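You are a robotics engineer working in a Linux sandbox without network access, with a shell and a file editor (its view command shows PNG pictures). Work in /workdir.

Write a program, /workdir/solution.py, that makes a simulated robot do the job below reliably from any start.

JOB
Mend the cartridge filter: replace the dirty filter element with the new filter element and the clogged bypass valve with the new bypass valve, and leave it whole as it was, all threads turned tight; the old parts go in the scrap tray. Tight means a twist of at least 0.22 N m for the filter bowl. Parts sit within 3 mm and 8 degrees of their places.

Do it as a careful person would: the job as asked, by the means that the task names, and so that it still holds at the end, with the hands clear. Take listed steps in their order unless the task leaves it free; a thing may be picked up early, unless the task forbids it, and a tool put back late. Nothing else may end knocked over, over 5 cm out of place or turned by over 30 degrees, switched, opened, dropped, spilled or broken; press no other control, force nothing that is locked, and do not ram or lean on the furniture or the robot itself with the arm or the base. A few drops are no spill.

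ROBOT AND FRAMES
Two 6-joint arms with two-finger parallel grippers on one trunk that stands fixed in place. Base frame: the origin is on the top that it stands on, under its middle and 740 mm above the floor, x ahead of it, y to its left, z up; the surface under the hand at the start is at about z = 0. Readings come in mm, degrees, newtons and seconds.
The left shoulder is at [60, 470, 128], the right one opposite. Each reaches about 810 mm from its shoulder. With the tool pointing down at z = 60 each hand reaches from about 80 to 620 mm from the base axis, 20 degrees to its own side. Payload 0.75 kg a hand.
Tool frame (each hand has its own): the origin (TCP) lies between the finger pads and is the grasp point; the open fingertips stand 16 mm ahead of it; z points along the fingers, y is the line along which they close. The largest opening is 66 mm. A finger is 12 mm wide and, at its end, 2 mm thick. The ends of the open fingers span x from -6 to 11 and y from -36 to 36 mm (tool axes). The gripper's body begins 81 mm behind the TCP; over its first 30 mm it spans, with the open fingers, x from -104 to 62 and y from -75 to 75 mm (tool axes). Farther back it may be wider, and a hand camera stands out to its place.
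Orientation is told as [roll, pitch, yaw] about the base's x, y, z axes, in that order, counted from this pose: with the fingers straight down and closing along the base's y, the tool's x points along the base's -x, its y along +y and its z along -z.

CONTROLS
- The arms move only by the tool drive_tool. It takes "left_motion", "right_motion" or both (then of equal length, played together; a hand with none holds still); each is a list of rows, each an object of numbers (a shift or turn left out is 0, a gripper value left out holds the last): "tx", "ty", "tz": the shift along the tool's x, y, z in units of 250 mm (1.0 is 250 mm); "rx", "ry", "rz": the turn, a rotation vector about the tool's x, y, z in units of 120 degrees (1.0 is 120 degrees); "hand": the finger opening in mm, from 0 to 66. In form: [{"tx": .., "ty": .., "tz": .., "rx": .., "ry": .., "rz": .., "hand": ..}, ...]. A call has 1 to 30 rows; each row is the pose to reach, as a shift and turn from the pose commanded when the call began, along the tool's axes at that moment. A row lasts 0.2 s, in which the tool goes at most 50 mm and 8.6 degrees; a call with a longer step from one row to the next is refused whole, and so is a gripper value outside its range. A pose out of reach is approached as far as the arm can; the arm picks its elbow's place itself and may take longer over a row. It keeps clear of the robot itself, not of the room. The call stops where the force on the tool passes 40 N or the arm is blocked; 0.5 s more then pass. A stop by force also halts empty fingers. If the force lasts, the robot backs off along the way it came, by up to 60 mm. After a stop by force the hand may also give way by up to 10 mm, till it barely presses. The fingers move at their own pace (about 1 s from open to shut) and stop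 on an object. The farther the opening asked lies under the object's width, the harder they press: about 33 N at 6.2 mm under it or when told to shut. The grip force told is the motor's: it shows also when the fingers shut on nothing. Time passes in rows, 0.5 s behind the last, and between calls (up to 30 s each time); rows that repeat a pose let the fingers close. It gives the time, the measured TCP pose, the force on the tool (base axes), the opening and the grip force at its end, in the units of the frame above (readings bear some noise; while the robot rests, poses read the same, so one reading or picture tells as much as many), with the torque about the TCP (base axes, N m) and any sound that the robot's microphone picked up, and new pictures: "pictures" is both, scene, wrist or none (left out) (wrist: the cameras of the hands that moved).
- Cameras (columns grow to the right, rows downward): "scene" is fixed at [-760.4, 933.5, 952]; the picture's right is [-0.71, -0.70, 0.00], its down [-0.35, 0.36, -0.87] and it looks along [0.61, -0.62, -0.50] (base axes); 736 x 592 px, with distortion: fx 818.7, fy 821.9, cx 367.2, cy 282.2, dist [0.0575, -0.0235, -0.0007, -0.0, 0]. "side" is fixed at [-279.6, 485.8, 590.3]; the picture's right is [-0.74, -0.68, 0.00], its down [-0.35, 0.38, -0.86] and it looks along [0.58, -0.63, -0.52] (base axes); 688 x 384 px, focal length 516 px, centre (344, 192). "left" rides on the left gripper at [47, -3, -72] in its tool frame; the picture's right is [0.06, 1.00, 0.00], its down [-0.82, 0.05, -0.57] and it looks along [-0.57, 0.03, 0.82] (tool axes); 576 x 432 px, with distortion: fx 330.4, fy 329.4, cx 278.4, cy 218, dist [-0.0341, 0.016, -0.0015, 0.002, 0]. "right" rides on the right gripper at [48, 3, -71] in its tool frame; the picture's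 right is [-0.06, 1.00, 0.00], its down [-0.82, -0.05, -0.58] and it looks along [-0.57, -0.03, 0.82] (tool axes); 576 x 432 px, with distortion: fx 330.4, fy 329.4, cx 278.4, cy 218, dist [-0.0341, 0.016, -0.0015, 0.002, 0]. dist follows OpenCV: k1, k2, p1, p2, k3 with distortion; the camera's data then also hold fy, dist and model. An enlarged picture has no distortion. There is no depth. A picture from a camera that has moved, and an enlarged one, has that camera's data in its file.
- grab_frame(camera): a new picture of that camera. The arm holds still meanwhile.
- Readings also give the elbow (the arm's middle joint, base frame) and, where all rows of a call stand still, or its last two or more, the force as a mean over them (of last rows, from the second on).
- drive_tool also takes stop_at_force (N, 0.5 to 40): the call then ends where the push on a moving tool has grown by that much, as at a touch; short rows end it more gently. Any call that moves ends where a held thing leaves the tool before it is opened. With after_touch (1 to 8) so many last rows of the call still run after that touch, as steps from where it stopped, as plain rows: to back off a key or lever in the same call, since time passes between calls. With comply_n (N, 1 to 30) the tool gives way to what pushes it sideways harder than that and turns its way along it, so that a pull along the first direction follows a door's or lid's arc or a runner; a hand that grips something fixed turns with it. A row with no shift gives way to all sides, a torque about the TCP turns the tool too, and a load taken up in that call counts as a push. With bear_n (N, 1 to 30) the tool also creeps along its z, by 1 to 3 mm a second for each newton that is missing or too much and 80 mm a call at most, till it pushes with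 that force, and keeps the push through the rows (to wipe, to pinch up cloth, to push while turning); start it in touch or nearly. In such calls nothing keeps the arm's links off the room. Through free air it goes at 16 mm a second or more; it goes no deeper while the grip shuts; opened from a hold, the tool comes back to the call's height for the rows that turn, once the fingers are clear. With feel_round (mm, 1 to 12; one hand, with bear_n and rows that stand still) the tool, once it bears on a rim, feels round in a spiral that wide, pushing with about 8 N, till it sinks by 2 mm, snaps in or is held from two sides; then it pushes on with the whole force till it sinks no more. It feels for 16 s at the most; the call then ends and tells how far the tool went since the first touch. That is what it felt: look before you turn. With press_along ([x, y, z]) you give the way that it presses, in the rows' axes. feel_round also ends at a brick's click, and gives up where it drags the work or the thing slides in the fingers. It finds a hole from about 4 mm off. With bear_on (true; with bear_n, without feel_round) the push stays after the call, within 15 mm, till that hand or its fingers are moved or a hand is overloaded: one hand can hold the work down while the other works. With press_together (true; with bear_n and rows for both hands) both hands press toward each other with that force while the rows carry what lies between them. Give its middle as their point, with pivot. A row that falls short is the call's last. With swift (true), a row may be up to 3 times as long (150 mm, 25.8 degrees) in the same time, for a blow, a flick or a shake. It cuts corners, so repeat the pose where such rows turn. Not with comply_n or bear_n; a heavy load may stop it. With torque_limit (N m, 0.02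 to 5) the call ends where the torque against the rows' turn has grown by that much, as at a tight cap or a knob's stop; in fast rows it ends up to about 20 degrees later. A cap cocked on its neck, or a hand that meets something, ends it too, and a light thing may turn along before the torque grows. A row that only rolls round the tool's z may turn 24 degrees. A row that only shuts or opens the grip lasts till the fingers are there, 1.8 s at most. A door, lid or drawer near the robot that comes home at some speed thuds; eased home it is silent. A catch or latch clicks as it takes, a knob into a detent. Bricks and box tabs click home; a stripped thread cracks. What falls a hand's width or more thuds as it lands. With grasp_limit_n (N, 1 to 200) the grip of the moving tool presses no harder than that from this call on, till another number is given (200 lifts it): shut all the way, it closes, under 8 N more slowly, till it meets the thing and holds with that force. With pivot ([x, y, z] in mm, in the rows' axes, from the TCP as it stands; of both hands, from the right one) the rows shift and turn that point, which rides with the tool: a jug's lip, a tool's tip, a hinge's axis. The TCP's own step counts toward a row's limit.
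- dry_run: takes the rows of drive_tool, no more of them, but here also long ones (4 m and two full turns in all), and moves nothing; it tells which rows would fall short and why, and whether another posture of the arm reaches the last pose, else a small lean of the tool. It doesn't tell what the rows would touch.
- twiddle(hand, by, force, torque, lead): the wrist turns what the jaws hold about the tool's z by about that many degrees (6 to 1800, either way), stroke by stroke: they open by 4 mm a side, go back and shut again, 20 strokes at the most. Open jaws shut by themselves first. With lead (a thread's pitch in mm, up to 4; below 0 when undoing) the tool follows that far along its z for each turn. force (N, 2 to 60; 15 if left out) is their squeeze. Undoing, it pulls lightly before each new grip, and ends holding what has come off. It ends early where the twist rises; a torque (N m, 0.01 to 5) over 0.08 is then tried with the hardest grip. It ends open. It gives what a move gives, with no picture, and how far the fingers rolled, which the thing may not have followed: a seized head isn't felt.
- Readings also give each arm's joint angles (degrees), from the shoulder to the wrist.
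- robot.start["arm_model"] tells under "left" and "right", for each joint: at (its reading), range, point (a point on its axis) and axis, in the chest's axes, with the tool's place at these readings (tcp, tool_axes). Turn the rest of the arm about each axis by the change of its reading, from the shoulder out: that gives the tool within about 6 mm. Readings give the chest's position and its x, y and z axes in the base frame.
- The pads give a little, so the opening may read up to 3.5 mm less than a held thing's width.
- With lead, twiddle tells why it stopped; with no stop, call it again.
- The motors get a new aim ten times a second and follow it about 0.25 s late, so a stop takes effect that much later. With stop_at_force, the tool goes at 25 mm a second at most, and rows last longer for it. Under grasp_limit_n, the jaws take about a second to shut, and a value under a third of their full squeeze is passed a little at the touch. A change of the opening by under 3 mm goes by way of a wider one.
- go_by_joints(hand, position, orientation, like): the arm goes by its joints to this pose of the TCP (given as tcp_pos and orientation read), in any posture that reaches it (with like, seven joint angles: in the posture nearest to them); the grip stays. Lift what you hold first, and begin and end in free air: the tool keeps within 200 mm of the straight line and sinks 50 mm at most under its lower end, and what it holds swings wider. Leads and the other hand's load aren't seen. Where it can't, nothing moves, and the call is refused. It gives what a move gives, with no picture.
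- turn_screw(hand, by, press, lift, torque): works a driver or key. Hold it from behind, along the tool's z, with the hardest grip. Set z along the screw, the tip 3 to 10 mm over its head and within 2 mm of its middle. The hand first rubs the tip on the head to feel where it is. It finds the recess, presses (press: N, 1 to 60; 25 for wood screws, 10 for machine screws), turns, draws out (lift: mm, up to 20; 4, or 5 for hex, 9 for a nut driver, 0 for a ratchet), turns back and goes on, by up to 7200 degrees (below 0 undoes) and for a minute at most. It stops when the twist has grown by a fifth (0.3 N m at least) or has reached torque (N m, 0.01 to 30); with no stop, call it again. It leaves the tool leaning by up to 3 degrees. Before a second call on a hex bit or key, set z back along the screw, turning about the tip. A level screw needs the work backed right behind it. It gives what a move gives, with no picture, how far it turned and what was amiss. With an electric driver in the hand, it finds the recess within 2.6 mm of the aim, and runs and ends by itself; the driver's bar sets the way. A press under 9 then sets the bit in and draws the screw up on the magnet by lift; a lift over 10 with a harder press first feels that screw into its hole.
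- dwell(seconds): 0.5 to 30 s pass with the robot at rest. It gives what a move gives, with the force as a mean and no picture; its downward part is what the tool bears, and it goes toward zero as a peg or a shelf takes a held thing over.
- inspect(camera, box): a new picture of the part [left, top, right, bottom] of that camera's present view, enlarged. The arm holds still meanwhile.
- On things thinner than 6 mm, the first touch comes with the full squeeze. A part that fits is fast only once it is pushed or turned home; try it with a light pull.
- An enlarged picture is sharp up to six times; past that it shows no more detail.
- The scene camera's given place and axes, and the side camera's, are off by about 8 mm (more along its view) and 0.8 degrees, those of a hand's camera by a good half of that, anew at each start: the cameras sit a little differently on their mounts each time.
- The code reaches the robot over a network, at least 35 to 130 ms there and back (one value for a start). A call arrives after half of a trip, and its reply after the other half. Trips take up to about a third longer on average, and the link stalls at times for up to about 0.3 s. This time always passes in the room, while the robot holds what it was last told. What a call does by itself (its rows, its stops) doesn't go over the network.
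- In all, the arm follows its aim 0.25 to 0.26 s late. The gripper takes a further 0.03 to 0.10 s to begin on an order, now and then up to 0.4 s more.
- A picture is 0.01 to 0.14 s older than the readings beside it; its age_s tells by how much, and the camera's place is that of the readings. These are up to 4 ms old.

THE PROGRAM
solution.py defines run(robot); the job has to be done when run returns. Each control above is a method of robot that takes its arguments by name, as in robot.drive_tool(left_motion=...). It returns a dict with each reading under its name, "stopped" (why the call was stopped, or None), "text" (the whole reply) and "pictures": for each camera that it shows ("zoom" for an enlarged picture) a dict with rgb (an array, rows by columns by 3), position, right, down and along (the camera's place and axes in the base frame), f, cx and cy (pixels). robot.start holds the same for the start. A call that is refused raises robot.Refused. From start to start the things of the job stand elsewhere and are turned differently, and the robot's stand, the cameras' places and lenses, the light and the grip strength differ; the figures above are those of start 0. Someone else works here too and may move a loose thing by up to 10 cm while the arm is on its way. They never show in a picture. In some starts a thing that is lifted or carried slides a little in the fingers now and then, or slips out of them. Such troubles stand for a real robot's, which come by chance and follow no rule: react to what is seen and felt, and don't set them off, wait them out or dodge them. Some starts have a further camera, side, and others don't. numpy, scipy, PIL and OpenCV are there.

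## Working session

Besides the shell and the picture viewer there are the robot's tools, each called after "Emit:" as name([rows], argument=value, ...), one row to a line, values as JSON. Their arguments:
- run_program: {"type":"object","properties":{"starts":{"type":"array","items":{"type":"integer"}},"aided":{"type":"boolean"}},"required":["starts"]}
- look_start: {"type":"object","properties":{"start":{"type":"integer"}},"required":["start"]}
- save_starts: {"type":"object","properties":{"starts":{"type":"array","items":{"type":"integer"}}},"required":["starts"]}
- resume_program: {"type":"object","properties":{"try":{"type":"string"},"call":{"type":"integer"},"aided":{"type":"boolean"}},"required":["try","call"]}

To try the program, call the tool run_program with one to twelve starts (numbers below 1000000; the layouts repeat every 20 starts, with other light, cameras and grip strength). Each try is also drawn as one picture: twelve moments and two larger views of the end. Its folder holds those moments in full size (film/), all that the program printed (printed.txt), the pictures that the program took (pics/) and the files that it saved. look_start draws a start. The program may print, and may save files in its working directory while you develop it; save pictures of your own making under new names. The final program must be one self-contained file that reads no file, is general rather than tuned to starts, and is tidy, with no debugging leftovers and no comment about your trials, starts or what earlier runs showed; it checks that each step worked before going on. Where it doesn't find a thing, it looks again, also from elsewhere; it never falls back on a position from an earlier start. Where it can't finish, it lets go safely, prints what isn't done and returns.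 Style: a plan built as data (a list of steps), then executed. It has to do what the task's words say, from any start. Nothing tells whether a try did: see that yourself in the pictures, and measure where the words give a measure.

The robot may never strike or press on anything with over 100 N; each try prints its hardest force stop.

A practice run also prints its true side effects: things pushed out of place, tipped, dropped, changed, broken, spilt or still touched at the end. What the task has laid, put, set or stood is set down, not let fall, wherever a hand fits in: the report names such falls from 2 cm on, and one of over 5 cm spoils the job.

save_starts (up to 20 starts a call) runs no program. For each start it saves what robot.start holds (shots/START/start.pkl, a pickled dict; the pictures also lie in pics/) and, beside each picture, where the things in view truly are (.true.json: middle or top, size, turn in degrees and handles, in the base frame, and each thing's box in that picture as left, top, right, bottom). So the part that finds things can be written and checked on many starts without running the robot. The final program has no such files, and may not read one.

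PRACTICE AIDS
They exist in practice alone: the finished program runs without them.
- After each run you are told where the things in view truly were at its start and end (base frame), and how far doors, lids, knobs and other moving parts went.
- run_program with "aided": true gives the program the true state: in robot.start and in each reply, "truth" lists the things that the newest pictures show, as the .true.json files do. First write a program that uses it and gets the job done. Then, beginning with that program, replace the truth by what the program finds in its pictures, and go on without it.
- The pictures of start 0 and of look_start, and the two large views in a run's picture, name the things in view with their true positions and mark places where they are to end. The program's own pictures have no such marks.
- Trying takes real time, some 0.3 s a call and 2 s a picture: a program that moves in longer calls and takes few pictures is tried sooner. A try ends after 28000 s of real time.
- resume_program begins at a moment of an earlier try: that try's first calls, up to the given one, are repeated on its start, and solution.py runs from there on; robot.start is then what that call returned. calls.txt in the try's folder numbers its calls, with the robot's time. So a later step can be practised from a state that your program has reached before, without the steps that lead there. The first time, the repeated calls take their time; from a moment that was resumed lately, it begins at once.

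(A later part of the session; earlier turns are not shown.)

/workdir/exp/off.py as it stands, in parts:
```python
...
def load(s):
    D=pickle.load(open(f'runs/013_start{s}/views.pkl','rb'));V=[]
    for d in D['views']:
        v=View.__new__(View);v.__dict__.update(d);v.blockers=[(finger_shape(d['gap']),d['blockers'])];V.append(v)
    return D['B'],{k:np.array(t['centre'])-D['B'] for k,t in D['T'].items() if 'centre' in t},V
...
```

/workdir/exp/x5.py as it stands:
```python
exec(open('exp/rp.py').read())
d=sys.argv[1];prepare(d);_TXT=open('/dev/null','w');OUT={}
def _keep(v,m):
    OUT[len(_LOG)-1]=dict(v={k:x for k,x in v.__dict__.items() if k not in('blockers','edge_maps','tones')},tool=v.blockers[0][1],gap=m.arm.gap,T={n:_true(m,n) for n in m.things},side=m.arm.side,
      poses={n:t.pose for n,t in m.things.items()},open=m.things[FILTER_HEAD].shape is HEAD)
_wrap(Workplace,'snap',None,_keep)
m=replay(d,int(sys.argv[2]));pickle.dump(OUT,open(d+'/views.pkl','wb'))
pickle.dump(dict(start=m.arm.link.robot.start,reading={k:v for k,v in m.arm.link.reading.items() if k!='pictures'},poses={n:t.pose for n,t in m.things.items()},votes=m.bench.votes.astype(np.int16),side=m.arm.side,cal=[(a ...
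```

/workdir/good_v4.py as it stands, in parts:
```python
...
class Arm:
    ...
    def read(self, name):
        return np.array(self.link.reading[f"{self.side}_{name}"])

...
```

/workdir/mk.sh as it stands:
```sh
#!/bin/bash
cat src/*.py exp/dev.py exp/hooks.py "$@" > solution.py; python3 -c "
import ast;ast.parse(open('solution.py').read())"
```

```bash
cd /workdir && M=12 W=150 python3 sm.py 12
```

```text
== runs/029_start5068
[57] search new valve [0.74 [110 -134 17] 2, 0.62 [109 -133 14] 3]
[386] let_go [-0.3 -0.7 132.6] z[-0.1 -0 ] [-1.1 1.5 0 ] Mz 0.45 33.9
[397] examine scrap tray left True [0.75] best 0.75 [12.6 145 14.8] tilt 0 ERR [2.6 1 -0.2] truetilt 0
[409] STEP stand_clear () t 845.0 real 937
== runs/029_start13
[56] search parts rack [0.53 [-9 -135 14] 3, 0.50 [-12 -319 17] 0]
[56] search new element [0.42 [-12 -303 33] 90, 0.40 [-25 -108 35] 1]
[272] sank
[379] let_go [-0.1 1.1 132.4] z[-0.1 0.4] [1 -2.5 0.5] Mz 0.46 33.9
[402] STEP stand_clear () t 882.3 real 963
== runs/029_start5000
[285] sank
[407] let_go [-0 0.3 135.3] z[-0 -0.2] [-1.9 3.8 -0.7] Mz 0.53 34.0
[430] STEP stand_clear () t 915.6 real 958
== runs/029_start5088
[194] let_go [-26 139.6 56.3] z[0.1 0.1] [-1.7 1.2 21.1] Mz 0.09 51.6
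[368] let_go [0 -0.1 132.9] z[-0.3 -0.2] [-1.2 -0.7 1.1] Mz 0.46 33.9
[391] STEP stand_clear () t 824.0 real 932
== runs/029_start5041
[139] let_go [-177.5 122.5 106 ] z[-0.1 0.5] [-2.3 4.4 20.9] Mz -0.03 34.2
[391] let_go [0.1 1 132.5] z[-0.3 0.1] [-0.4 0.4 -0.1] Mz 0.49 33.9
[414] STEP stand_clear () t 868.8 real 993
== runs/029_start5094
[277] sank
[396] let_go [1 -0.5 133.4] z[0.2 -0.5] [0.5 -2.9 0.2] Mz 0.59 34.0
[421] STEP stand_clear () t 894.9 real 949
== runs/029_start5021
[386] let_go [-0.2 0.6 133.5] z[0 -0] [-2.4 0 0 ] Mz 0.7 33.8
[409] STEP stand_clear () t 841.9 real 959
== runs/029_start5082
[374] let_go [0.3 0.7 134 ] z[0.1 -0 ] [0.7 -0.1 0.7] Mz 0.44 33.8
[400] STEP stand_clear () t 902.4 real 955
== runs/029_start5098
[56] search scrap tray [0.55 [-3 144 15] 1, 0.37 [85 145 14] 1]
[137] hold [0.2 -0.2 2.8 -0.2 -0.4 0 ] [-175.6 -182.4 99.4] tilt 1 ERR [-0.6 0.6 3.4] truetilt 1 was [-0.6 0.9 0.6] truetilt 1
[139] >> drive_tool stopped in row 7 (right hand): the force on the tool changed by as much as was asked; the commanded pose now lies on the rows line
[150] search scrap tray [0.87 [10 145 13] 1, 0.24 [98 145 12] 2]
[277] >> drive_tool None [the right tool went since the first touch: [1.5, 0.6, -0.2]]
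[406] let_go [0.6 1.6 136 ] z[0.5 0.4] [-1.1 -3.3 0 ] Mz 0.6 34.0
[429] STEP stand_clear () t 922.5 real 1002
== runs/029_start15
[55] search new element [0.72 [32 -236 29] 89, 0.65 [32 -236 28] 89]
[64] examine new element right True [0.81] best 0.81 [31.7 -235.4 27.5] tilt 90 ERR [-0.3 -0.4 1.5] truetilt 90
[64] leg new element right -60 [33.5 -224 34.6] z[-12.7 -28.5] -> [-144.4 -4.3 42.4] z[-24.8 43 ] Surface 0
[160] TROUBLE something lies where the bowl was to stand [bring, check_spot]
[427] let_go [-0.2 0.7 134.9] z[-0 -0] [1 -4.5 2.5] Mz 0.44 33.8
[450] STEP stand_clear () t 976.7 real 1035
== runs/029_start6
[175] search clogged valve [0.88 [24 131 20] 3, 0.39 [-71 95 20] 63]
[375] let_go [-0.6 -0.3 133.1] z[0.3 0.1] [2.1 2.4 1.5] Mz 0.51 33.9
[398] STEP stand_clear () t 926.9 real 1023
== runs/029_start5045
[55] search new element [0.74 [72 -224 27] 89, 0.47 [-64 -411 27] 90]
[69] examine new element right True [0.78] best 0.78 [72.6 -223.6 26.6] tilt 90 ERR [0.6 0.4 0.6] truetilt 90
[69] leg new element right 45 [69.1 -209.8 33.5] z[5.1 -41.4] -> [118.5 -76.1 45.1] z[20.3 35.1] Surface 0
[164] hold [-4.1 -0.3 -4.9 0.2 1.5 -0 ] [-136.4 -232.2 92.6] tilt 1 ERR [-0.4 -0.2 0.6] truetilt 1 was [0.5 2.3 5.6] truetilt 1
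[166] let_go [-137.2 -229.9 111.7] z[0.8 1.2] [-3.2 -3.2 23.5] Mz 0.01 33.9
[214] search clogged valve [0.86 [-35 128 19] 1, 0.32 [-3 193 13] 106]
[278] >> drive_tool None [the right tool went since the first touch: [0.1, 0.4, -0.6]]
[305] >> drive_tool None [the right tool went since the first touch: [-1.2, -1.7, 0.0]]
[424] let_go [-1.1 0.4 133.9] z[0.1 0.2] [1.4 0.8 -0.3] Mz 0.47 33.9
[449] STEP stand_clear () t 1025.3 real 1057
```

```bash
cd /workdir && cat > exp/end.py <<'E'
# final true state of aided runs, relative to the filter axis
import pickle,glob,sys,numpy as np
for d in sorted(glob.glob(sys.argv[1])):
    L=pickle.load(open(d+'/log.pkl','rb'));T={}
    for i,(n,k,r) in enumerate(L):
        for t in r.get('truth') or []:
            if 'centre' in t: T.setdefault('0'+t['name'],t);T[t['name']]=dict(t,i=i)
    o=np.array(T['0filter bowl']['centre'])*(1,1,0)
    print(d[5:],len(L),*[f"{n.split()[0][:3]}{n.split()[-1][0].upper()}{(T[n]['centre']-o).astype(int)}t{T[n]['tilt']}@{T[n]['i']}" for n in('filter bowl','new filter element','new bypass valve','dirty filter element','clogged bypass valve') if n in T],open(d+'/printed.txt').read()[:110])
E
python3 exp/end.py 'runs/029_start5094'; cat src/*.py > good_v4.py; ./mk.sh exp/drop.py
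```

```text
029_start5094 424 filB[ 0  0 78]t0@423 newE[ 0  0 57]t0@423 newV[ 0  0 92]t0@423 dirE[-27 142  35]t0@423 cloV[ 58 156  19]t0@420 
```

Emit:
run_program(starts=[127,129,5002,5004,5010,5012,5016,5017,5019,5023], aided=true)

```text
start 127: the program ran to its end; ended at 1000 s after 441 calls; force stops 0; side effects: none; picture: runs/030_start127/film.png
truly, at the start (base frame, mm): new filter element middle [253.0, -192.0, 31.0], turned -157.0 degrees; new bypass valve middle [209.0, 13.0, 15.0], turned -53.0 degrees; filter bowl middle [315.0, 38.0, 78.0], turned -90.0 degrees; scrap tray top [325.0, 182.0, 4.0], turned -90.0 degrees; tall wing nut middle [254.0, 315.0, 62.0], turned -90.0 degrees; scrap tray middle [325.0, 182.0, 15.0], turned -90.0 degrees; pushrod middle [326.0, 310.0, 39.0], turned -90.0 degrees; pushrod middle [326.0, 350.0, 39.0], turned -90.0 degrees; long-shafted drive gear middle [322.0, -271.0, 39.0], turned -90.0 degrees; bronze bush middle [258.0, -271.0, 15.0], turned -90.0 degrees; oil filler cap middle [254.0, 371.0, 30.0], turned -90.0 degrees; pushrod middle [326.0, 390.0, 39.0], turned -90.0 degrees; tall wing nut middle [254.0, 425.0, 62.0], turned -90.0 degrees; cartridge filter leaflet middle [585.0, 63.0, 133.0], turned -87.0 degrees; black idler gear middle [322.0, -343.0, 31.0], turned -90.0 degrees; pushrod middle [326.0, 430.0, 39.0], turned -90.0 degrees
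truly, at the end (base frame, mm): new filter element middle [315.0, 37.0, 57.0], turned -47.0 degrees; new bypass valve middle [315.0, 37.0, 92.0], turned -112.0 degrees; filter bowl middle [315.0, 38.0, 78.0], turned 60.0 degrees; dirty filter element middle [280.0, 189.0, 35.0], turned -71.0 degrees; clogged bypass valve middle [335.0, 164.0, 18.0], turned -112.0 degrees; scrap tray top [325.0, 183.0, 4.0], turned -90.0 degrees; tall wing nut middle [254.0, 425.0, 62.0], turned -90.0 degrees; tall wing nut middle [254.0, 315.0, 62.0], turned -90.0 degrees; pushrod middle [326.0, 430.0, 39.0], turned -90.0 degrees; pushrod middle [326.0, 390.0, 39.0], turned -90.0 degrees; oil filler cap middle [254.0, 371.0, 30.0], turned -90.0 degrees; pushrod middle [326.0, 350.0, 39.0], turned -90.0 degrees; bronze bush middle [258.0, -343.0, 15.0], turned -90.0 degrees; black idler gear middle [322.0, -343.0, 31.0], turned -90.0 degrees; pushrod middle [326.0, 310.0, 39.0], turned -90.0 degrees; clear rocker cover middle [450.0, 417.0, 43.0], turned -90.0 degrees

start 129: the program ran to its end; ended at 1271 s after 526 calls; force stops 0; side effects: none; picture: runs/030_start129/film.png
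truly, at the start (base frame, mm): new filter element middle [181.0, -136.0, 31.0], turned -108.0 degrees; new bypass valve middle [412.0, -87.0, 15.0], turned 3.0 degrees; filter bowl middle [315.0, 38.0, 78.0], turned -90.0 degrees; scrap tray top [325.0, 182.0, 4.0], turned -90.0 degrees; tall wing nut middle [254.0, 315.0, 62.0], turned -90.0 degrees; scrap tray middle [325.0, 182.0, 15.0], turned -90.0 degrees; long-shafted drive gear middle [322.0, -271.0, 39.0], turned -90.0 degrees; pushrod middle [326.0, 310.0, 39.0], turned -90.0 degrees; bronze bush middle [258.0, -271.0, 15.0], turned -90.0 degrees; pushrod middle [326.0, 350.0, 39.0], turned -90.0 degrees; black idler gear middle [322.0, -343.0, 31.0], turned -90.0 degrees; oil filler cap middle [254.0, 371.0, 30.0], turned -90.0 degrees; pushrod middle [326.0, 390.0, 39.0], turned -90.0 degrees; bronze bush middle [258.0, -343.0, 15.0], turned -90.0 degrees; tall wing nut middle [254.0, 425.0, 62.0], turned -90.0 degrees; gear housing middle [440.0, -302.0, 9.0], turned -90.0 degrees
truly, at the end (base frame, mm): new filter element middle [315.0, 38.0, 57.0], turned -107.0 degrees; new bypass valve middle [314.0, 38.0, 92.0], turned 16.0 degrees; filter bowl middle [315.0, 38.0, 78.0], turned 73.0 degrees; dirty filter element middle [290.0, 182.0, 35.0], turned -38.0 degrees; clogged bypass valve middle [374.0, 192.0, 19.0], turned -121.0 degrees; scrap tray top [325.0, 183.0, 4.0], turned -90.0 degrees; tall wing nut middle [254.0, 425.0, 62.0], turned -90.0 degrees; tall wing nut middle [254.0, 315.0, 62.0], turned -90.0 degrees; pushrod middle [326.0, 430.0, 39.0], turned -90.0 degrees; pushrod middle [326.0, 390.0, 39.0], turned -90.0 degrees; oil filler cap middle [254.0, 371.0, 30.0], turned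 -90.0 degrees; pushrod middle [326.0, 350.0, 39.0], turned -90.0 degrees; black idler gear middle [322.0, -343.0, 31.0], turned -90.0 degrees; bronze bush middle [258.0, -343.0, 15.0], turned -90.0 degrees; pushrod middle [326.0, 310.0, 39.0], turned -90.0 degrees; clear rocker cover middle [450.0, 417.0, 43.0], turned -90.0 degrees

start 5002: the program ran to its end; ended at 1277 s after 564 calls; force stops 0; side effects: filter element old was dropped, not set down; picture: runs/030_start5002/film.png
truly, at the start (base frame, mm): new filter element middle [404.0, -71.0, 31.0], turned 166.0 degrees; new bypass valve middle [162.0, -249.0, 15.0], turned -158.0 degrees; filter bowl middle [315.0, -62.0, 78.0], turned -90.0 degrees; scrap tray top [325.0, 83.0, 4.0], turned -90.0 degrees; tall wing nut middle [254.0, 216.0, 62.0], turned -90.0 degrees; scrap tray middle [325.0, 83.0, 15.0], turned -90.0 degrees; pushrod middle [326.0, 211.0, 39.0], turned -90.0 degrees; long-shafted drive gear middle [322.0, -371.0, 39.0], turned -90.0 degrees; pushrod middle [326.0, 251.0, 39.0], turned -90.0 degrees; bronze bush middle [258.0, -371.0, 15.0], turned -90.0 degrees; oil filler cap middle [254.0, 271.0, 30.0], turned -90.0 degrees; pushrod middle [326.0, 291.0, 39.0], turned -90.0 degrees; tall wing nut middle [254.0, 326.0, 62.0], turned -90.0 degrees; black idler gear middle [322.0, -443.0, 31.0], turned -90.0 degrees; bronze bush middle [258.0, -443.0, 15.0], turned -90.0 degrees; gear housing middle [440.0, -402.0, 9.0], turned -90.0 degrees
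truly, at the end (base frame, mm): new filter element middle [315.0, -62.0, 57.0], turned -148.0 degrees; new bypass valve middle [315.0, -62.0, 92.0], turned 85.0 degrees; filter bowl middle [315.0, -62.0, 78.0], turned 46.0 degrees; dirty filter element middle [376.0, 79.0, 35.0], turned -96.0 degrees; clogged bypass valve middle [279.0, 92.0, 19.0], turned -104.0 degrees; scrap tray top [325.0, 83.0, 4.0], turned -90.0 degrees; tall wing nut middle [254.0, 326.0, 62.0], turned -90.0 degrees; black idler gear middle [322.0, -443.0, 31.0], turned -90.0 degrees; bronze bush middle [258.0, -443.0, 15.0], turned -90.0 degrees; long-shafted drive gear middle [322.0, -371.0, 39.0], turned -90.0 degrees; bronze bush middle [258.0, -371.0, 15.0], turned -90.0 degrees; pushrod middle [326.0, 331.0, 39.0], turned -90.0 degrees; pushrod middle [326.0, 291.0, 39.0], turned -90.0 degrees; oil filler cap middle [254.0, 271.0, 30.0], turned -90.0 degrees; tall wing nut middle [254.0, 216.0, 62.0], turned -90.0 degrees; blue breather middle [403.0, 495.0, 16.0], turned -90.0 degrees

start 5004: the program ran to its end; ended at 1291 s after 496 calls; force stops 0; side effects: filter element old was dropped, not set down; picture: runs/030_start5004/film.png
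truly, at the start (base frame, mm): new filter element middle [390.0, -40.0, 26.0], turned 110.0 degrees; new bypass valve middle [356.0, -138.0, 15.0], turned -166.0 degrees; filter bowl middle [265.0, 38.0, 78.0], turned -90.0 degrees; scrap tray top [275.0, 182.0, 4.0], turned -90.0 degrees; scrap tray middle [275.0, 182.0, 15.0], turned -90.0 degrees; tall wing nut middle [204.0, 315.0, 62.0], turned -90.0 degrees; pushrod middle [276.0, 310.0, 39.0], turned -90.0 degrees; pushrod middle [276.0, 350.0, 39.0], turned -90.0 degrees; long-shafted drive gear middle [272.0, -271.0, 39.0], turned -90.0 degrees; cartridge filter leaflet middle [537.0, 4.0, 133.0], turned -99.0 degrees; bronze bush middle [208.0, -271.0, 15.0], turned -90.0 degrees; pushrod middle [276.0, 390.0, 39.0], turned -90.0 degrees; oil filler cap middle [204.0, 371.0, 30.0], turned -90.0 degrees; tall wing nut middle [204.0, 425.0, 62.0], turned -90.0 degrees; black idler gear middle [272.0, -343.0, 31.0], turned -90.0 degrees; gear housing middle [390.0, -302.0, 9.0], turned -90.0 degrees
truly, at the end (base frame, mm): new filter element middle [265.0, 38.0, 57.0], turned 165.0 degrees; new bypass valve middle [265.0, 38.0, 92.0], turned -84.0 degrees; filter bowl middle [265.0, 38.0, 78.0], turned 13.0 degrees; dirty filter element middle [239.0, 206.0, 31.0], turned 179.0 degrees; clogged bypass valve middle [323.0, 193.0, 19.0], turned -119.0 degrees; scrap tray top [275.0, 183.0, 4.0], turned -90.0 degrees; tall wing nut middle [204.0, 425.0, 62.0], turned -90.0 degrees; pushrod middle [276.0, 430.0, 39.0], turned -90.0 degrees; pushrod middle [276.0, 390.0, 39.0], turned -90.0 degrees; tall wing nut middle [204.0, 315.0, 62.0], turned -90.0 degrees; pushrod middle [276.0, 350.0, 39.0],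 turned -90.0 degrees; oil filler cap middle [204.0, 371.0, 30.0], turned -90.0 degrees; black idler gear middle [272.0, -343.0, 31.0], turned -90.0 degrees; pushrod middle [276.0, 310.0, 39.0], turned -90.0 degrees; bronze bush middle [208.0, -343.0, 15.0], turned -90.0 degrees; clear rocker cover middle [400.0, 417.0, 43.0], turned -90.0 degrees

start 5010: the program ran to its end; ended at 1565 s after 559 calls; force stops 0; side effects: none; picture: runs/030_start5010/film.png
truly, at the start (base frame, mm): new filter element middle [269.0, -216.0, 31.0], turned -11.0 degrees; new bypass valve middle [174.0, -108.0, 15.0], turned -49.0 degrees; filter bowl middle [315.0, -12.0, 78.0], turned -90.0 degrees; scrap tray top [325.0, 133.0, 4.0], turned -90.0 degrees; long-shafted drive gear middle [322.0, -321.0, 39.0], turned -90.0 degrees; scrap tray middle [325.0, 133.0, 15.0], turned -90.0 degrees; bronze bush middle [258.0, -321.0, 15.0], turned -90.0 degrees; tall wing nut middle [254.0, 266.0, 62.0], turned -90.0 degrees; pushrod middle [326.0, 261.0, 39.0], turned -90.0 degrees; black idler gear middle [322.0, -393.0, 31.0], turned -90.0 degrees; bronze bush middle [258.0, -393.0, 15.0], turned -90.0 degrees; gear housing middle [440.0, -352.0, 9.0], turned -90.0 degrees; pushrod middle [326.0, 301.0, 39.0], turned -90.0 degrees; oil filler cap middle [254.0, 321.0, 30.0], turned -90.0 degrees; cartridge filter leaflet middle [589.0, -76.0, 133.0], turned -88.0 degrees; pushrod middle [326.0, 341.0, 39.0], turned -90.0 degrees
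truly, at the end (base frame, mm): new filter element middle [315.0, -12.0, 57.0], turned -38.0 degrees; filter bowl middle [315.0, -12.0, 78.0], turned 0.0 degrees; dirty filter element middle [290.0, 132.0, 35.0], turned -46.0 degrees; clogged bypass valve middle [377.0, 143.0, 19.0], turned 18.0 degrees; scrap tray top [325.0, 133.0, 4.0], turned -90.0 degrees; tall wing nut middle [254.0, 376.0, 62.0], turned -90.0 degrees; pushrod middle [326.0, 381.0, 39.0], turned -90.0 degrees; black idler gear middle [322.0, -393.0, 31.0], turned -90.0 degrees; bronze bush middle [258.0, -393.0, 15.0], turned -90.0 degrees; pushrod middle [326.0, 341.0, 39.0], turned -90.0 degrees; tall wing nut middle [254.0, 266.0, 62.0], turned -90.0 degrees; oil filler cap middle [254.0, 321.0, 30.0], turned -90.0 degrees; long-shafted drive gear middle [322.0, -321.0, 39.0], turned -90.0 degrees; pushrod middle [326.0, 301.0, 39.0], turned -90.0 degrees; bronze bush middle [258.0, -321.0, 15.0], turned -90.0 degrees; pushrod middle [326.0, 261.0, 39.0], turned -90.0 degrees

start 5012: the program ran to its end; ended at 992 s after 443 calls; force stops 0; side effects: filter valve old was dropped, not set down; picture: runs/030_start5012/film.png
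truly, at the start (base frame, mm): new filter element middle [204.0, -133.0, 31.0], turned -1.0 degrees; new bypass valve middle [450.0, -122.0, 15.0], turned 64.0 degrees; filter bowl middle [315.0, 38.0, 78.0], turned -90.0 degrees; scrap tray top [325.0, 183.0, 4.0], turned -90.0 degrees; long-shafted drive gear middle [322.0, -271.0, 39.0], turned -90.0 degrees; scrap tray middle [325.0, 183.0, 15.0], turned -90.0 degrees; bronze bush middle [258.0, -271.0, 15.0], turned -90.0 degrees; tall wing nut middle [254.0, 316.0, 62.0], turned -90.0 degrees; black idler gear middle [322.0, -343.0, 31.0], turned -90.0 degrees; bronze bush middle [258.0, -343.0, 15.0], turned -90.0 degrees; pushrod middle [326.0, 311.0, 39.0], turned -90.0 degrees; gear housing middle [440.0, -302.0, 9.0], turned -90.0 degrees; pushrod middle [326.0, 351.0, 39.0], turned -90.0 degrees; oil filler cap middle [254.0, 371.0, 30.0], turned -90.0 degrees; cartridge filter leaflet middle [596.0, 22.0, 133.0], turned -91.0 degrees; pushrod middle [326.0, 391.0, 39.0], turned -90.0 degrees
truly, at the end (base frame, mm): new filter element middle [315.0, 38.0, 57.0], turned 7.0 degrees; filter bowl middle [315.0, 38.0, 78.0], turned 61.0 degrees; dirty filter element middle [290.0, 182.0, 35.0], turned -50.0 degrees; clogged bypass valve middle [371.0, 163.0, 19.0], turned 57.0 degrees; scrap tray top [325.0, 183.0, 4.0], turned -90.0 degrees; tall wing nut middle [254.0, 426.0, 62.0], turned -90.0 degrees; tall wing nut middle [254.0, 316.0, 62.0], turned -90.0 degrees; pushrod middle [326.0, 431.0, 39.0], turned -90.0 degrees; pushrod middle [326.0, 391.0, 39.0], turned -90.0 degrees; oil filler cap middle [254.0, 371.0, 30.0], turned -90.0 degrees; pushrod middle [326.0, 351.0, 39.0], turned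 -90.0 degrees; black idler gear middle [322.0, -343.0, 31.0], turned -90.0 degrees; bronze bush middle [258.0, -343.0, 15.0], turned -90.0 degrees; pushrod middle [326.0, 311.0, 39.0], turned -90.0 degrees; long-shafted drive gear middle [322.0, -271.0, 39.0], turned -90.0 degrees; clear rocker cover middle [450.0, 418.0, 43.0], turned -90.0 degrees

start 5016: the program ran to its end; ended at 1120 s after 513 calls; force stops 0; side effects: none; picture: runs/030_start5016/film.png
truly, at the start (base frame, mm): new filter element middle [383.0, -235.0, 31.0], turned 36.0 degrees; new bypass valve middle [408.0, -85.0, 15.0], turned 60.0 degrees; filter bowl middle [315.0, -12.0, 78.0], turned -90.0 degrees; scrap tray top [325.0, 133.0, 4.0], turned -90.0 degrees; scrap tray middle [325.0, 133.0, 15.0], turned -90.0 degrees; tall wing nut middle [254.0, 266.0, 62.0], turned -90.0 degrees; pushrod middle [326.0, 261.0, 39.0], turned -90.0 degrees; long-shafted drive gear middle [322.0, -321.0, 39.0], turned -90.0 degrees; bronze bush middle [258.0, -321.0, 15.0], turned -90.0 degrees; pushrod middle [326.0, 301.0, 39.0], turned -90.0 degrees; cartridge filter leaflet middle [567.0, 21.0, 133.0], turned -90.0 degrees; oil filler cap middle [254.0, 321.0, 30.0], turned -90.0 degrees; black idler gear middle [322.0, -393.0, 31.0], turned -90.0 degrees; bronze bush middle [258.0, -393.0, 15.0], turned -90.0 degrees; pushrod middle [326.0, 341.0, 39.0], turned -90.0 degrees; tall wing nut middle [254.0, 376.0, 62.0], turned -90.0 degrees
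truly, at the end (base frame, mm): new filter element middle [315.0, -12.0, 57.0], turned 135.0 degrees; new bypass valve middle [316.0, -12.0, 92.0], turned -28.0 degrees; filter bowl middle [315.0, -12.0, 78.0], turned 1.0 degrees; dirty filter element middle [366.0, 129.0, 35.0], turned -96.0 degrees; clogged bypass valve middle [279.0, 145.0, 19.0], turned -29.0 degrees; scrap tray top [325.0, 133.0, 4.0], turned -90.0 degrees; tall wing nut middle [254.0, 376.0, 62.0], turned -90.0 degrees; pushrod middle [326.0, 381.0, 39.0], turned -90.0 degrees; black idler gear middle [322.0, -393.0, 31.0], turned -90.0 degrees; bronze bush middle [258.0, -393.0, 15.0], turned -90.0 degrees; pushrod middle [326.0, 341.0, 39.0], turned -90.0 degrees; tall wing nut middle [254.0, 266.0, 62.0], turned -90.0 degrees; oil filler cap middle [254.0, 321.0, 30.0], turned -90.0 degrees; long-shafted drive gear middle [322.0, -321.0, 39.0], turned -90.0 degrees; pushrod middle [326.0, 301.0, 39.0], turned -90.0 degrees; bronze bush middle [258.0, -321.0, 15.0], turned -90.0 degrees

start 5017: the program ran to its end; ended at 957 s after 391 calls; force stops 0; side effects: filter bowl is still touched; picture: runs/030_start5017/film.png
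truly, at the start (base frame, mm): new filter element middle [271.0, -243.0, 31.0], turned 14.0 degrees; new bypass valve middle [152.0, -112.0, 15.0], turned -50.0 degrees; filter bowl middle [315.0, -12.0, 78.0], turned -90.0 degrees; scrap tray top [325.0, 133.0, 4.0], turned -90.0 degrees; scrap tray middle [325.0, 133.0, 15.0], turned -90.0 degrees; long-shafted drive gear middle [322.0, -321.0, 39.0], turned -90.0 degrees; tall wing nut middle [254.0, 266.0, 62.0], turned -90.0 degrees; bronze bush middle [258.0, -321.0, 15.0], turned -90.0 degrees; pushrod middle [326.0, 261.0, 39.0], turned -90.0 degrees; black idler gear middle [322.0, -393.0, 31.0], turned -90.0 degrees; bronze bush middle [258.0, -393.0, 15.0], turned -90.0 degrees; pushrod middle [326.0, 301.0, 39.0], turned -90.0 degrees; gear housing middle [440.0, -352.0, 9.0], turned -90.0 degrees; oil filler cap middle [254.0, 321.0, 30.0], turned -90.0 degrees; pushrod middle [326.0, 341.0, 39.0], turned -90.0 degrees; tall wing nut middle [254.0, 376.0, 62.0], turned -90.0 degrees
truly, at the end (base frame, mm): new filter element middle [315.0, -12.0, 57.0], turned -32.0 degrees; new bypass valve middle [316.0, -12.0, 92.0], turned -61.0 degrees; filter bowl middle [146.0, -49.0, 60.0], turned 108.0 degrees; dirty filter element middle [288.0, 127.0, 35.0], turned -100.0 degrees; clogged bypass valve middle [377.0, 140.0, 19.0], turned -103.0 degrees; scrap tray top [325.0, 133.0, 4.0], turned -90.0 degrees; tall wing nut middle [254.0, 376.0, 62.0], turned -90.0 degrees; pushrod middle [326.0, 381.0, 39.0], turned -90.0 degrees; pushrod middle [326.0, 341.0, 39.0], turned -90.0 degrees; tall wing nut middle [254.0, 266.0, 62.0], turned -90.0 degrees; oil filler cap middle [254.0, 321.0, 30.0],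 turned -90.0 degrees; bronze bush middle [258.0, -321.0, 15.0], turned -90.0 degrees; pushrod middle [326.0, 301.0, 39.0], turned -90.0 degrees; scrap tray middle [325.0, 133.0, 15.0], turned -90.0 degrees; pushrod middle [326.0, 261.0, 39.0], turned -90.0 degrees; clear rocker cover middle [450.0, 368.0, 43.0], turned -90.0 degrees
Stopped: there is no clear way for the right hand. Not done: put the filter bowl back; screw the filter bowl tight; see that the clogged bypass valve is still in the tray; see that the dirty filter element is still in the tray.
The hands are not clear: there is no clear way for the right hand.

start 5019: the program ran to its end; ended at 1067 s after 432 calls; force stops 0; side effects: none; picture: runs/030_start5019/film.png
truly, at the start (base frame, mm): new filter element middle [236.0, -174.0, 31.0], turned 102.0 degrees; new bypass valve middle [365.0, -188.0, 15.0], turned 35.0 degrees; filter bowl middle [315.0, 38.0, 78.0], turned -90.0 degrees; scrap tray top [325.0, 182.0, 4.0], turned -90.0 degrees; long-shafted drive gear middle [322.0, -271.0, 39.0], turned -90.0 degrees; scrap tray middle [325.0, 182.0, 15.0], turned -90.0 degrees; bronze bush middle [258.0, -271.0, 15.0], turned -90.0 degrees; tall wing nut middle [254.0, 315.0, 62.0], turned -90.0 degrees; black idler gear middle [322.0, -343.0, 31.0], turned -90.0 degrees; pushrod middle [326.0, 310.0, 39.0], turned -90.0 degrees; gear housing middle [440.0, -302.0, 9.0], turned -90.0 degrees; bronze bush middle [258.0, -343.0, 15.0], turned -90.0 degrees; cartridge filter leaflet middle [567.0, 31.0, 133.0], turned -82.0 degrees; pushrod middle [326.0, 350.0, 39.0], turned -90.0 degrees; oil filler cap middle [254.0, 371.0, 30.0], turned -90.0 degrees; tall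 wing nut middle [254.0, 425.0, 62.0], turned -90.0 degrees
truly, at the end (base frame, mm): new filter element middle [315.0, 38.0, 57.0], turned 89.0 degrees; new bypass valve middle [464.0, 48.0, 15.0], turned -131.0 degrees; filter bowl middle [136.0, 129.0, 52.0], turned 28.0 degrees; dirty filter element middle [288.0, 178.0, 35.0], turned -108.0 degrees; clogged bypass valve middle [375.0, 192.0, 19.0], turned -41.0 degrees; scrap tray top [325.0, 182.0, 4.0], turned -90.0 degrees; tall wing nut middle [254.0, 425.0, 62.0], turned -90.0 degrees; pushrod middle [326.0, 430.0, 39.0], turned -90.0 degrees; tall wing nut middle [254.0, 315.0, 62.0], turned -90.0 degrees; pushrod middle [326.0, 390.0, 39.0], turned -90.0 degrees; oil filler cap middle [254.0, 371.0, 30.0], turned -90.0 degrees; pushrod middle [326.0, 350.0, 39.0], turned -90.0 degrees; black idler gear middle [322.0, -343.0, 31.0], turned -90.0 degrees; bronze bush middle [258.0, -343.0, 15.0], turned -90.0 degrees; pushrod middle [326.0, 310.0, 39.0], turned -90.0 degrees; long-shafted drive gear middle [322.0, -271.0, 39.0], turned -90.0 degrees
Stopped: the fingers missed the new bypass valve. Not done: fit the new bypass valve; put the filter bowl back; screw the filter bowl tight; see that the clogged bypass valve is still in the tray; see that the dirty filter element is still in the tray.

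start 5023: the program ran to its end; ended at 1128 s after 500 calls; force stops 0; side effects: none; picture: runs/030_start5023/film.png
truly, at the start (base frame, mm): new filter element middle [235.0, -144.0, 31.0], turned -97.0 degrees; new bypass valve middle [343.0, -141.0, 15.0], turned 53.0 degrees; filter bowl middle [315.0, 88.0, 78.0], turned -90.0 degrees; scrap tray top [325.0, 232.0, 4.0], turned -90.0 degrees; long-shafted drive gear middle [322.0, -221.0, 39.0], turned -90.0 degrees; bronze bush middle [258.0, -221.0, 15.0], turned -90.0 degrees; tall wing nut middle [254.0, 365.0, 62.0], turned -90.0 degrees; scrap tray middle [325.0, 232.0, 15.0], turned -90.0 degrees; black idler gear middle [322.0, -293.0, 31.0], turned -90.0 degrees; bronze bush middle [258.0, -293.0, 15.0], turned -90.0 degrees; pushrod middle [326.0, 360.0, 39.0], turned -90.0 degrees; pushrod middle [326.0, 400.0, 39.0], turned -90.0 degrees; gear housing middle [440.0, -252.0, 9.0], turned -90.0 degrees; oil filler cap middle [254.0, 421.0, 30.0], turned -90.0 degrees; pushrod middle [326.0, 440.0, 39.0], turned -90.0 degrees; tall wing nut middle [254.0, 475.0, 62.0], turned -90.0 degrees
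truly, at the end (base frame, mm): new filter element middle [315.0, 87.0, 57.0], turned -44.0 degrees; new bypass valve middle [315.0, 87.0, 92.0], turned -29.0 degrees; filter bowl middle [315.0, 88.0, 78.0], turned 14.0 degrees; dirty filter element middle [290.0, 230.0, 35.0], turned -133.0 degrees; clogged bypass valve middle [377.0, 244.0, 19.0], turned -8.0 degrees; scrap tray top [325.0, 232.0, 4.0], turned -90.0 degrees; tall wing nut middle [254.0, 475.0, 62.0], turned -90.0 degrees; tall wing nut middle [254.0, 365.0, 62.0], turned -90.0 degrees; oil filler cap middle [254.0, 421.0, 30.0], turned -90.0 degrees; pushrod middle [326.0, 440.0, 39.0], turned -90.0 degrees; pushrod middle [326.0, 480.0, 39.0], turned -90.0 degrees; pushrod middle [326.0, 400.0, 39.0], turned -90.0 degrees; pushrod middle [326.0, 360.0, 39.0], turned -90.0 degrees; black idler gear middle [322.0, -293.0, 31.0], turned -90.0 degrees; bronze bush middle [258.0, -293.0, 15.0], turned -90.0 degrees; dowel pin middle [260.0, -610.0, 25.0], turned -90.0 degrees
```

```bash
cd /workdir && python3 exp/end.py 'runs/030_*'; for d in runs/030_*; do echo == $d; grep -E 'FORCED|TROUBLE' $d/dbg.txt | grep -v '(forced)' | cut -c1-170 | head -10; done
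```

```text
030_start127 442 filB[ 0  0 78]t0@441 newE[ 0 -1 57]t0@441 newV[ 0 -1 92]t0@441 dirE[-35 151  35]t0@441 cloV[ 20 126  18]t104@441 
030_start129 527 filB[ 0  0 78]t0@526 newE[ 0  0 57]t0@526 newV[-1  0 92]t0@526 dirE[-25 144  35]t0@526 cloV[ 59 154  19]t0@526 
030_start5002 565 filB[ 0  0 78]t0@564 newE[ 0  0 57]t0@564 newV[ 0  0 92]t0@564 dirE[ 61 141  35]t0@564 cloV[-36 154  19]t0@564 
030_start5004 497 filB[ 0  0 78]t0@496 newE[ 0  0 57]t0@496 newV[ 0  0 92]t0@496 dirE[-26 168  31]t90@496 cloV[ 58 155  19]t0@496 
030_start5010 560 filB[ 0  0 78]t0@559 newE[ 0  0 57]t0@559 newV[ 1  0 92]t0@559 dirE[-25 144  35]t0@559 cloV[ 62 155  19]t0@559 
030_start5012 444 filB[ 0  0 78]t0@443 newE[ 0  0 57]t0@443 newV[ 0  0 92]t0@443 dirE[-25 144  35]t0@443 cloV[ 56 125  19]t180@443 
030_start5016 514 filB[ 0  0 78]t0@513 newE[ 0  0 57]t180@513 newV[ 1  0 92]t0@513 dirE[ 51 141  35]t0@513 cloV[-36 157  19]t0@513 
030_start5017 392 filB[-169  -37   60]t93@391 newE[ 0  0 57]t0@391 newV[ 1  0 92]t0@391 dirE[-27 139  35]t0@391 cloV[ 62 152  19]t0@391 Stopped: there is no clear way for the right hand. Not done: put the filter bowl back; screw the filter bowl t
030_start5019 433 filB[-179   91   52]t0@432 newE[ 0  0 57]t0@432 newV[149  10  15]t180@432 dirE[-27 140  35]t0@432 cloV[ 60 154  19]t0@432 Stopped: the fingers missed the new bypass valve. Not done: fit the new bypass valve; put the filter bowl back
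030_start5023 501 filB[ 0  0 78]t0@500 newE[ 0 -1 57]t0@500 newV[ 0 -1 92]t0@500 dirE[-25 142  35]t0@500 cloV[ 62 156  19]t0@500 
== runs/030_start127
[172] FORCED DROP clogged bypass valve at [ 60.3 141.8 156.9]
[310] FORCED DROP filter bowl at [-142.9  109.4  193.9]
== runs/030_start129
[196] FORCED DROP dirty filter element at [-10.3  99.7 158.3]
[289] FORCED DROP new bypass valve at [ 60.2 -67.5 146.9]
== runs/030_start5002
[128] TROUBLE stopped in row 4 (right hand): the held thing left the tool; the commanded pose is now the measured one ['attempt', 'bring', 'check_spot', 'look_at', 'trave
[134] TROUBLE something lies where the filter bowl was to stand ['<module>', 'run', 'run', 'attempt', 'bring', 'check_spot']
[156] TROUBLE stopped in row 9 (right hand): the held thing left the tool; the commanded pose is now the measured one ['run', 'run', 'attempt', 'bring', 'draw_out', 'go']
[254] FORCED DROP dirty filter element at [ 51.6 145.8 154.6]
[315] FORCED DROP new bypass valve at [-83.2 -83.4 130.6]
== runs/030_start5004
[248] FORCED DROP dirty filter element at [-22.4 131.6 152.2]
[274] FORCED DROP new filter element at [ -7.6  -0.5 150.2]
== runs/030_start5010
[173] FORCED DROP clogged bypass valve at [ 52.  110.9 158.9]
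[356] FORCED DROP new bypass valve at [-15.6  -3.9 148.4]
== runs/030_start5012
[165] FORCED DROP clogged bypass valve at [ 56.9 123.6 158.1]
[198] FORCED DROP dirty filter element at [-10.6 100.6 157.3]
== runs/030_start5016
[128] FORCED DROP filter bowl at [-155.5 -183.   151.6]
[275] FORCED DROP new filter element at [  58.  -105.2  142.4]
== runs/030_start5017
[139] FORCED DROP filter bowl at [ 133.  -126.8  169.4]
[258] TROUBLE the new filter element has moved ['<module>', 'run', 'run', 'attempt', 'bring', 'pick']
[372] FORCED DROP filter bowl at [-108.8   -8.3  228.6]
[391] TROUBLE there is no clear way for the right hand ['attempt', 'bring', 'set_down', '_hv', 'hover', 'travel']
[391] TROUBLE there is no clear way for the right hand ['run', 'attempt', 'bring', 'check_spot', 'look_at', 'travel']
[391] TROUBLE there is no clear way for the right hand ['run', 'attempt', 'bring', 'check_spot', 'look_at', 'travel']
[391] TROUBLE there is no clear way for the right hand ['run', 'attempt', 'bring', 'check_spot', 'look_at', 'travel']
[391] TROUBLE there is no clear way for the right hand ['run', 'attempt', 'bring', 'check_spot', 'look_at', 'travel']
[391] TROUBLE there is no clear way for the right hand ['attempt', 'stand_clear', 'set_down', '_hv', 'hover', 'travel']
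[391] TROUBLE there is no clear way for the right hand ['attempt', 'stand_clear', 'set_down', '_hv', 'hover', 'travel']
== runs/030_start5019
[221] TROUBLE stopped in row 10 (left hand): the held thing left the tool; the commanded pose is now the measured one ['run', 'run', 'attempt', 'bring', 'draw_out', 'go']
[270] FORCED DROP new filter element at [ -63.2 -172.   116.5]
[309] TROUBLE the new bypass valve has moved ['<module>', 'run', 'run', 'attempt', 'bring', 'pick']
[328] FORCED DROP new bypass valve at [ 10.9 -69.1 140.8]
[352] TROUBLE the fingers missed the new bypass valve ['run', 'attempt', 'bring', 'pick', 'pinch']
[375] TROUBLE the fingers missed the new bypass valve ['run', 'attempt', 'bring', 'pick', 'pinch']
[400] TROUBLE the fingers missed the new bypass valve ['run', 'attempt', 'bring', 'pick', 'pinch']
[426] TROUBLE the fingers missed the new bypass valve ['run', 'attempt', 'bring', 'pick', 'pinch']
== runs/030_start5023
[232] FORCED DROP new filter element at [ -65.8 -185.5  127.6]
[285] FORCED DROP new bypass valve at [ -3.9  -5.5 170.9]
[305] TROUBLE the fingers missed the new bypass valve ['run', 'attempt', 'bring', 'pick', 'pinch']
```

```bash
cd /workdir && awk -F'[][]' '$2>=328 && $2<=376' runs/030_start5019/dbg.txt | grep -v '>>' | cut -c1-190; echo; awk -F'[][]' '$2>=372' runs/030_start5017/dbg.txt | grep -v '>>' | cut -c1-190 | head -9; echo;  awk -F'[][]' '$2>=285 && $2<=370' runs/030_start5023/dbg.txt | grep -v '>>' | cut -c1-190
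```

```text
[328] FORCED DROP new bypass valve at [ 10.9 -69.1 140.8]
[328] TROUBLE the held thing left the tool (forced) ['attempt', 'bring', 'insert', '_hv', 'hover', 'travel', 'go']
[332]   search new bypass valve ['0.61 [143.   2.  15.] 178', '0.35 [142.   1.  17.] 175']
[336] examine new bypass valve right True [0.81] best 0.81 [142.9   2.5  14.9] tilt 180 ERR [-0.1  1.5 -0.1] truetilt 180
[336] examine new bypass valve right True [0.81] best 0.81 [142.9   2.5  14.9] tilt 180 ERR [-0.1  1.5 -0.1] truetilt 180
[336] leg new bypass valve right 150 [139.9   0.5  34.6] z[23.9 15.8] -> [-156.  -177.8   22.6] z[ -0.  -41.2] Surface 0
[352] TROUBLE the fingers missed the new bypass valve ['run', 'attempt', 'bring', 'pick', 'pinch']
[352]   let_go [147.4  -6.9  33.9] z[24.  15.2] [-1.1 -0.8  0.5] Mz 0.06 28.5
[359]   search new bypass valve ['0.81 [147.  -8.  17.] 177', '0.54 [146.  -8.  18.] 176']
[359] examine new bypass valve right True [0.13] best 0.81 [148.1  -7.8  14.9] tilt 180 ERR [ 1.1  0.2 -0.1] truetilt 180
[359] leg new bypass valve left 150 [144.8  -6.3  34.6] z[ 26.2 -11.7] -> [-155.1 -177.7   22.5] z[ -7.4 -41.5] Surface 0
[375] TROUBLE the fingers missed the new bypass valve ['run', 'attempt', 'bring', 'pick', 'pinch']
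[375]   let_go [143.8  -8.   36. ] z[ 26.2 -11.8] [-0.4 -0.3  3.7] Mz 0.05 24.5

[372] FORCED DROP filter bowl at [-108.8   -8.3  228.6]
[372] TROUBLE the held thing left the tool (forced) ['attempt', 'bring', 'insert', '_hv', 'hover', 'travel', 'go']
[376]   search filter bowl ['0.77 [-169.  -36.   36.] 93', '0.74 [ -13. -130.   56.] 93']
[380]   search filter bowl ['0.65 [ -17. -138.   36.] 92', '0.56 [-173.  -40.   36.] 94']
[380] examine filter bowl right True [0.71] best 0.71 [-167.6  -35.6   35. ] tilt 95 ERR [ 0.4  0.4 -1. ] truetilt 94
[380] examine filter bowl right True [0.71] best 0.71 [-167.6  -35.6   35. ] tilt 95 ERR [ 0.4  0.4 -1. ] truetilt 94
[380] leg filter bowl right 75 [-209.5  -62.8   39.3] z[ 9.5 22.2] -> [-168.8 -161.2   42.3] z[-12.5  12.5] Surface 0
[390]   pinch [-210.1  -65.    43.2] z[ 7.4 21.1] 34.2 seen 0.73 [ 0.2 -0.6 -0.4]
[391] TROUBLE there is no clear way for the right hand ['attempt', 'bring', 'set_down', '_hv', 'hover', 'travel']

[285] FORCED DROP new bypass valve at [ -3.9  -5.5 170.9]
[285] TROUBLE the held thing left the tool (forced) ['attempt', 'bring', 'insert', '_hv', 'hover', 'travel', 'go']
[290]   search new bypass valve ['0.90 [ -1.   5. 100.] 89', '0.54 [-2.  5. 99.] 81']
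[290] examine new bypass valve right True [0.52] best 0.9 [-1.5  5.2 99.6] tilt 89 ERR [0.5 0.2 0.6] truetilt 90
[290] leg new bypass valve left -45 [ -6.8  20.9 105.6] z[ 12.7 -37.6] -> [-151.2 -169.1   31.6] z[-20.3 -35.1] Surface 0
[305] TROUBLE the fingers missed the new bypass valve ['run', 'attempt', 'bring', 'pick', 'pinch']
[305]   let_go [ -7.   20.5 105.9] z[ 12.1 -37.6] [-1.   1.2 -0.2] Mz 0.05 28.3
[313] examine new bypass valve left True [0.87] best 0.87 [-2.1  5.8 99.2] tilt 89 ERR [-0.1  0.8  0.2] truetilt 90
[313] leg new bypass valve left -45 [ -7.5  21.5 105.2] z[ 13.  -37.7] -> [-151.2 -169.1   31.6] z[-20.3 -35.1] Surface 0
[324]   pinch [ -7.1  22.9 105.2] z[ 12.8 -37.1] 20.4 seen 0.79 [ 0.3 -1.2 -0.1]
[330]   hold [ 3.7 -0.3 -1.7  0.1 -0.3  0. ] [-156.2 -177.7   57.9] tilt 0 ERR [-0.2  0.3  1.9] truetilt 1 was  [1.8 3.3 3.6] truetilt 1
[332]   let_go [-148.9 -167.4   36.2] z[-20.  -35.2] [-0.3  3.1  5.8] Mz -0.11 20.4
[339] examine new bypass valve left True [0.81] best 0.81 [-152.7 -175.4   14.9] tilt 0 ERR [-0.7  0.6 -0.1] truetilt 0
[339] leg new bypass valve left -15 [-152.8 -174.    33.5] z[  0.8 -14.8] -> [ -1.2   0.7 110.5] z[12.8 -7.4] Seat 77
[347]   pinch [-153.  -173.8   33.3] z[  0.8 -14.6] 20.5 seen 0.72 [ 0.  -2.  -0.2]
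[351]   hold [-0.2 -0.7  0.4  0.2 -0.3  0. ] [ -1.3  -1.9 120.7] tilt 1 ERR [ 0.7  1.1 -0.3] truetilt 1 was  [ 1.3  1.5 -0.6] truetilt 1
[360]   let_go [ -0.3   0.9 110.1] z[12.6 -7.4] [-0.8  1.   6.3] Mz 0.04 20.5
[367] examine new bypass valve left True [0.92] best 0.92 [ 0.3 -0.8 91.9] tilt 0 ERR [ 0.3  0.2 -0.1] truetilt 0
[367] STEP bring ('filter bowl',) t 863.1 real 1028
```

```bash
cd /workdir && export OMP_NUM_THREADS=1 && (python3 exp/x5.py runs/030_start5019 400 2>&1 | tail -2 &  python3 exp/x5.py runs/030_start5017 391 2>&1 | tail -2; wait); cat exp/ks.py
```

```text
Stopped: there is no clear way for the right hand. Not done: put the filter bowl back; screw the filter bowl tight; see that the clogged bypass valve is still in the tray; see that the dirty filter element is still in the tray.
The hands are not clear: there is no clear way for the right hand.
# kinematic stand-in: ideal robot and ideal vision on a saved state
import glob,pickle,sys,time
exec(compile(''.join(open(f).read() for f in sorted(glob.glob('src/*.py'))),'sol','exec'))
np.set_printoptions(precision=0,suppress=True,linewidth=200)
def ps(T): return f'{T[:3,3]} z{T[:3,2]*57.3} x{T[:3,0]*57.3}'
class Ideal:
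    class Refused(Exception): pass
    def __init__(s,st): s.start=st
def build(n):
    D=pickle.load(open(f'st/{n}.pkl','rb'));m=Mechanic(Ideal(D['start']));m.arm.link.reading.update(D['reading'])
    for k,p in D['poses'].items(): m.things[k].pose=p
    m.bench.votes=D['votes'].astype(int);m.arm=m.arms[SIDES.index(D['side'])]
    for a,(v,s) in zip(m.arms,D['cal']): a.model.values,a.model.guessed_stand=v,s;a.aim=a.q
    return m
def idealise(m,verbose=True):
    G=globals();worst={}
    def drive(a,aims,hand=None,**o):
        R=a.link.reading
        if hand is not None: R[f'{a.side}_finger_gap']=max(hand,m.w) if hand==0 else hand
        for q in aims:
            q=q+a.sag(q)
            if not a.linkage.allows(q,True): worst['range '+sys._getframe(4).f_code.co_name]=(q/DEG).round()
        a.aim=aims[-1]
        t=a.linkage.tool(getattr(a,'goal',None) if getattr(a,'goal',None) is not None else aims[-1]+a.sag(aims[-1]));a.goal=None
        R[f'{a.side}_tcp_pos']=t[:3,3];R[f'{a.side}_orientation']=Rotation.from_matrix(t[:3,:3]@POINTING_DOWN).as_euler('xyz',degrees=True)
    Arm.drive=drive
    if not hasattr(Arm,'_f'): Arm._f=Arm.follow;Mechanic._n=Mechanic.next_leg
    def follow(a,path,**o): a.goal=path[-1];return a._f(path,**o)
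    Arm.follow=follow
    def snap(s):
        v=copy.copy(s.arm.view);s.arm.place_view(v,s.arm.q);return v
    Workplace.snap=snap;Workplace.settled=lambda s,t,v,f,g:f
    G['refine']=lambda t,v,f,o:(1,f);G['likeness']=lambda *a:1;G['fit_edges']=lambda v,s,f,*a:Fit(f,1)
    Mechanic.check_hold=lambda s:None
    def spot(s,t,f): s.look_at(carry(f,t.shape.middle)*(1,1,0),60)
    Mechanic.check_spot=spot
    def pinch(s,t,g): m.w=g[2]-1.5;s.arm.grip(0)
    Mechanic.pinch=pinch
    def nl(s,t,g):
        t0=time.time();r=s._n(t,g);f=r[3]@inverse(r[1].pose)
        sl=lambda T:round(angle_between(T[:3,2],-Z)/DEG) if T is not None else '-'
        if verbose or abs(r[1][0])>30 or (r[4] is ON_BENCH and t.shape is not BOWL): print('  ',t.name,r[0].side,r[1][0],'slant',sl(r[2]),sl(r[3]),'to',f[:3,3],'tilt',round(tilt_of(f)/DEG),f'{time.time()-t0:.0f}s')
        return r
    Mechanic.next_leg=nl
    return worst
def play(m,steps,verbose=True):
    w=idealise(m,verbose)
    for words,act,*a in steps:
        try: act(m,*a)
        except Trouble as e:
            import traceback;print('  FAIL',words,e,[f.name for f in traceback.extract_tb(e.__traceback__)]);break
    if w: print('  ',w)
```

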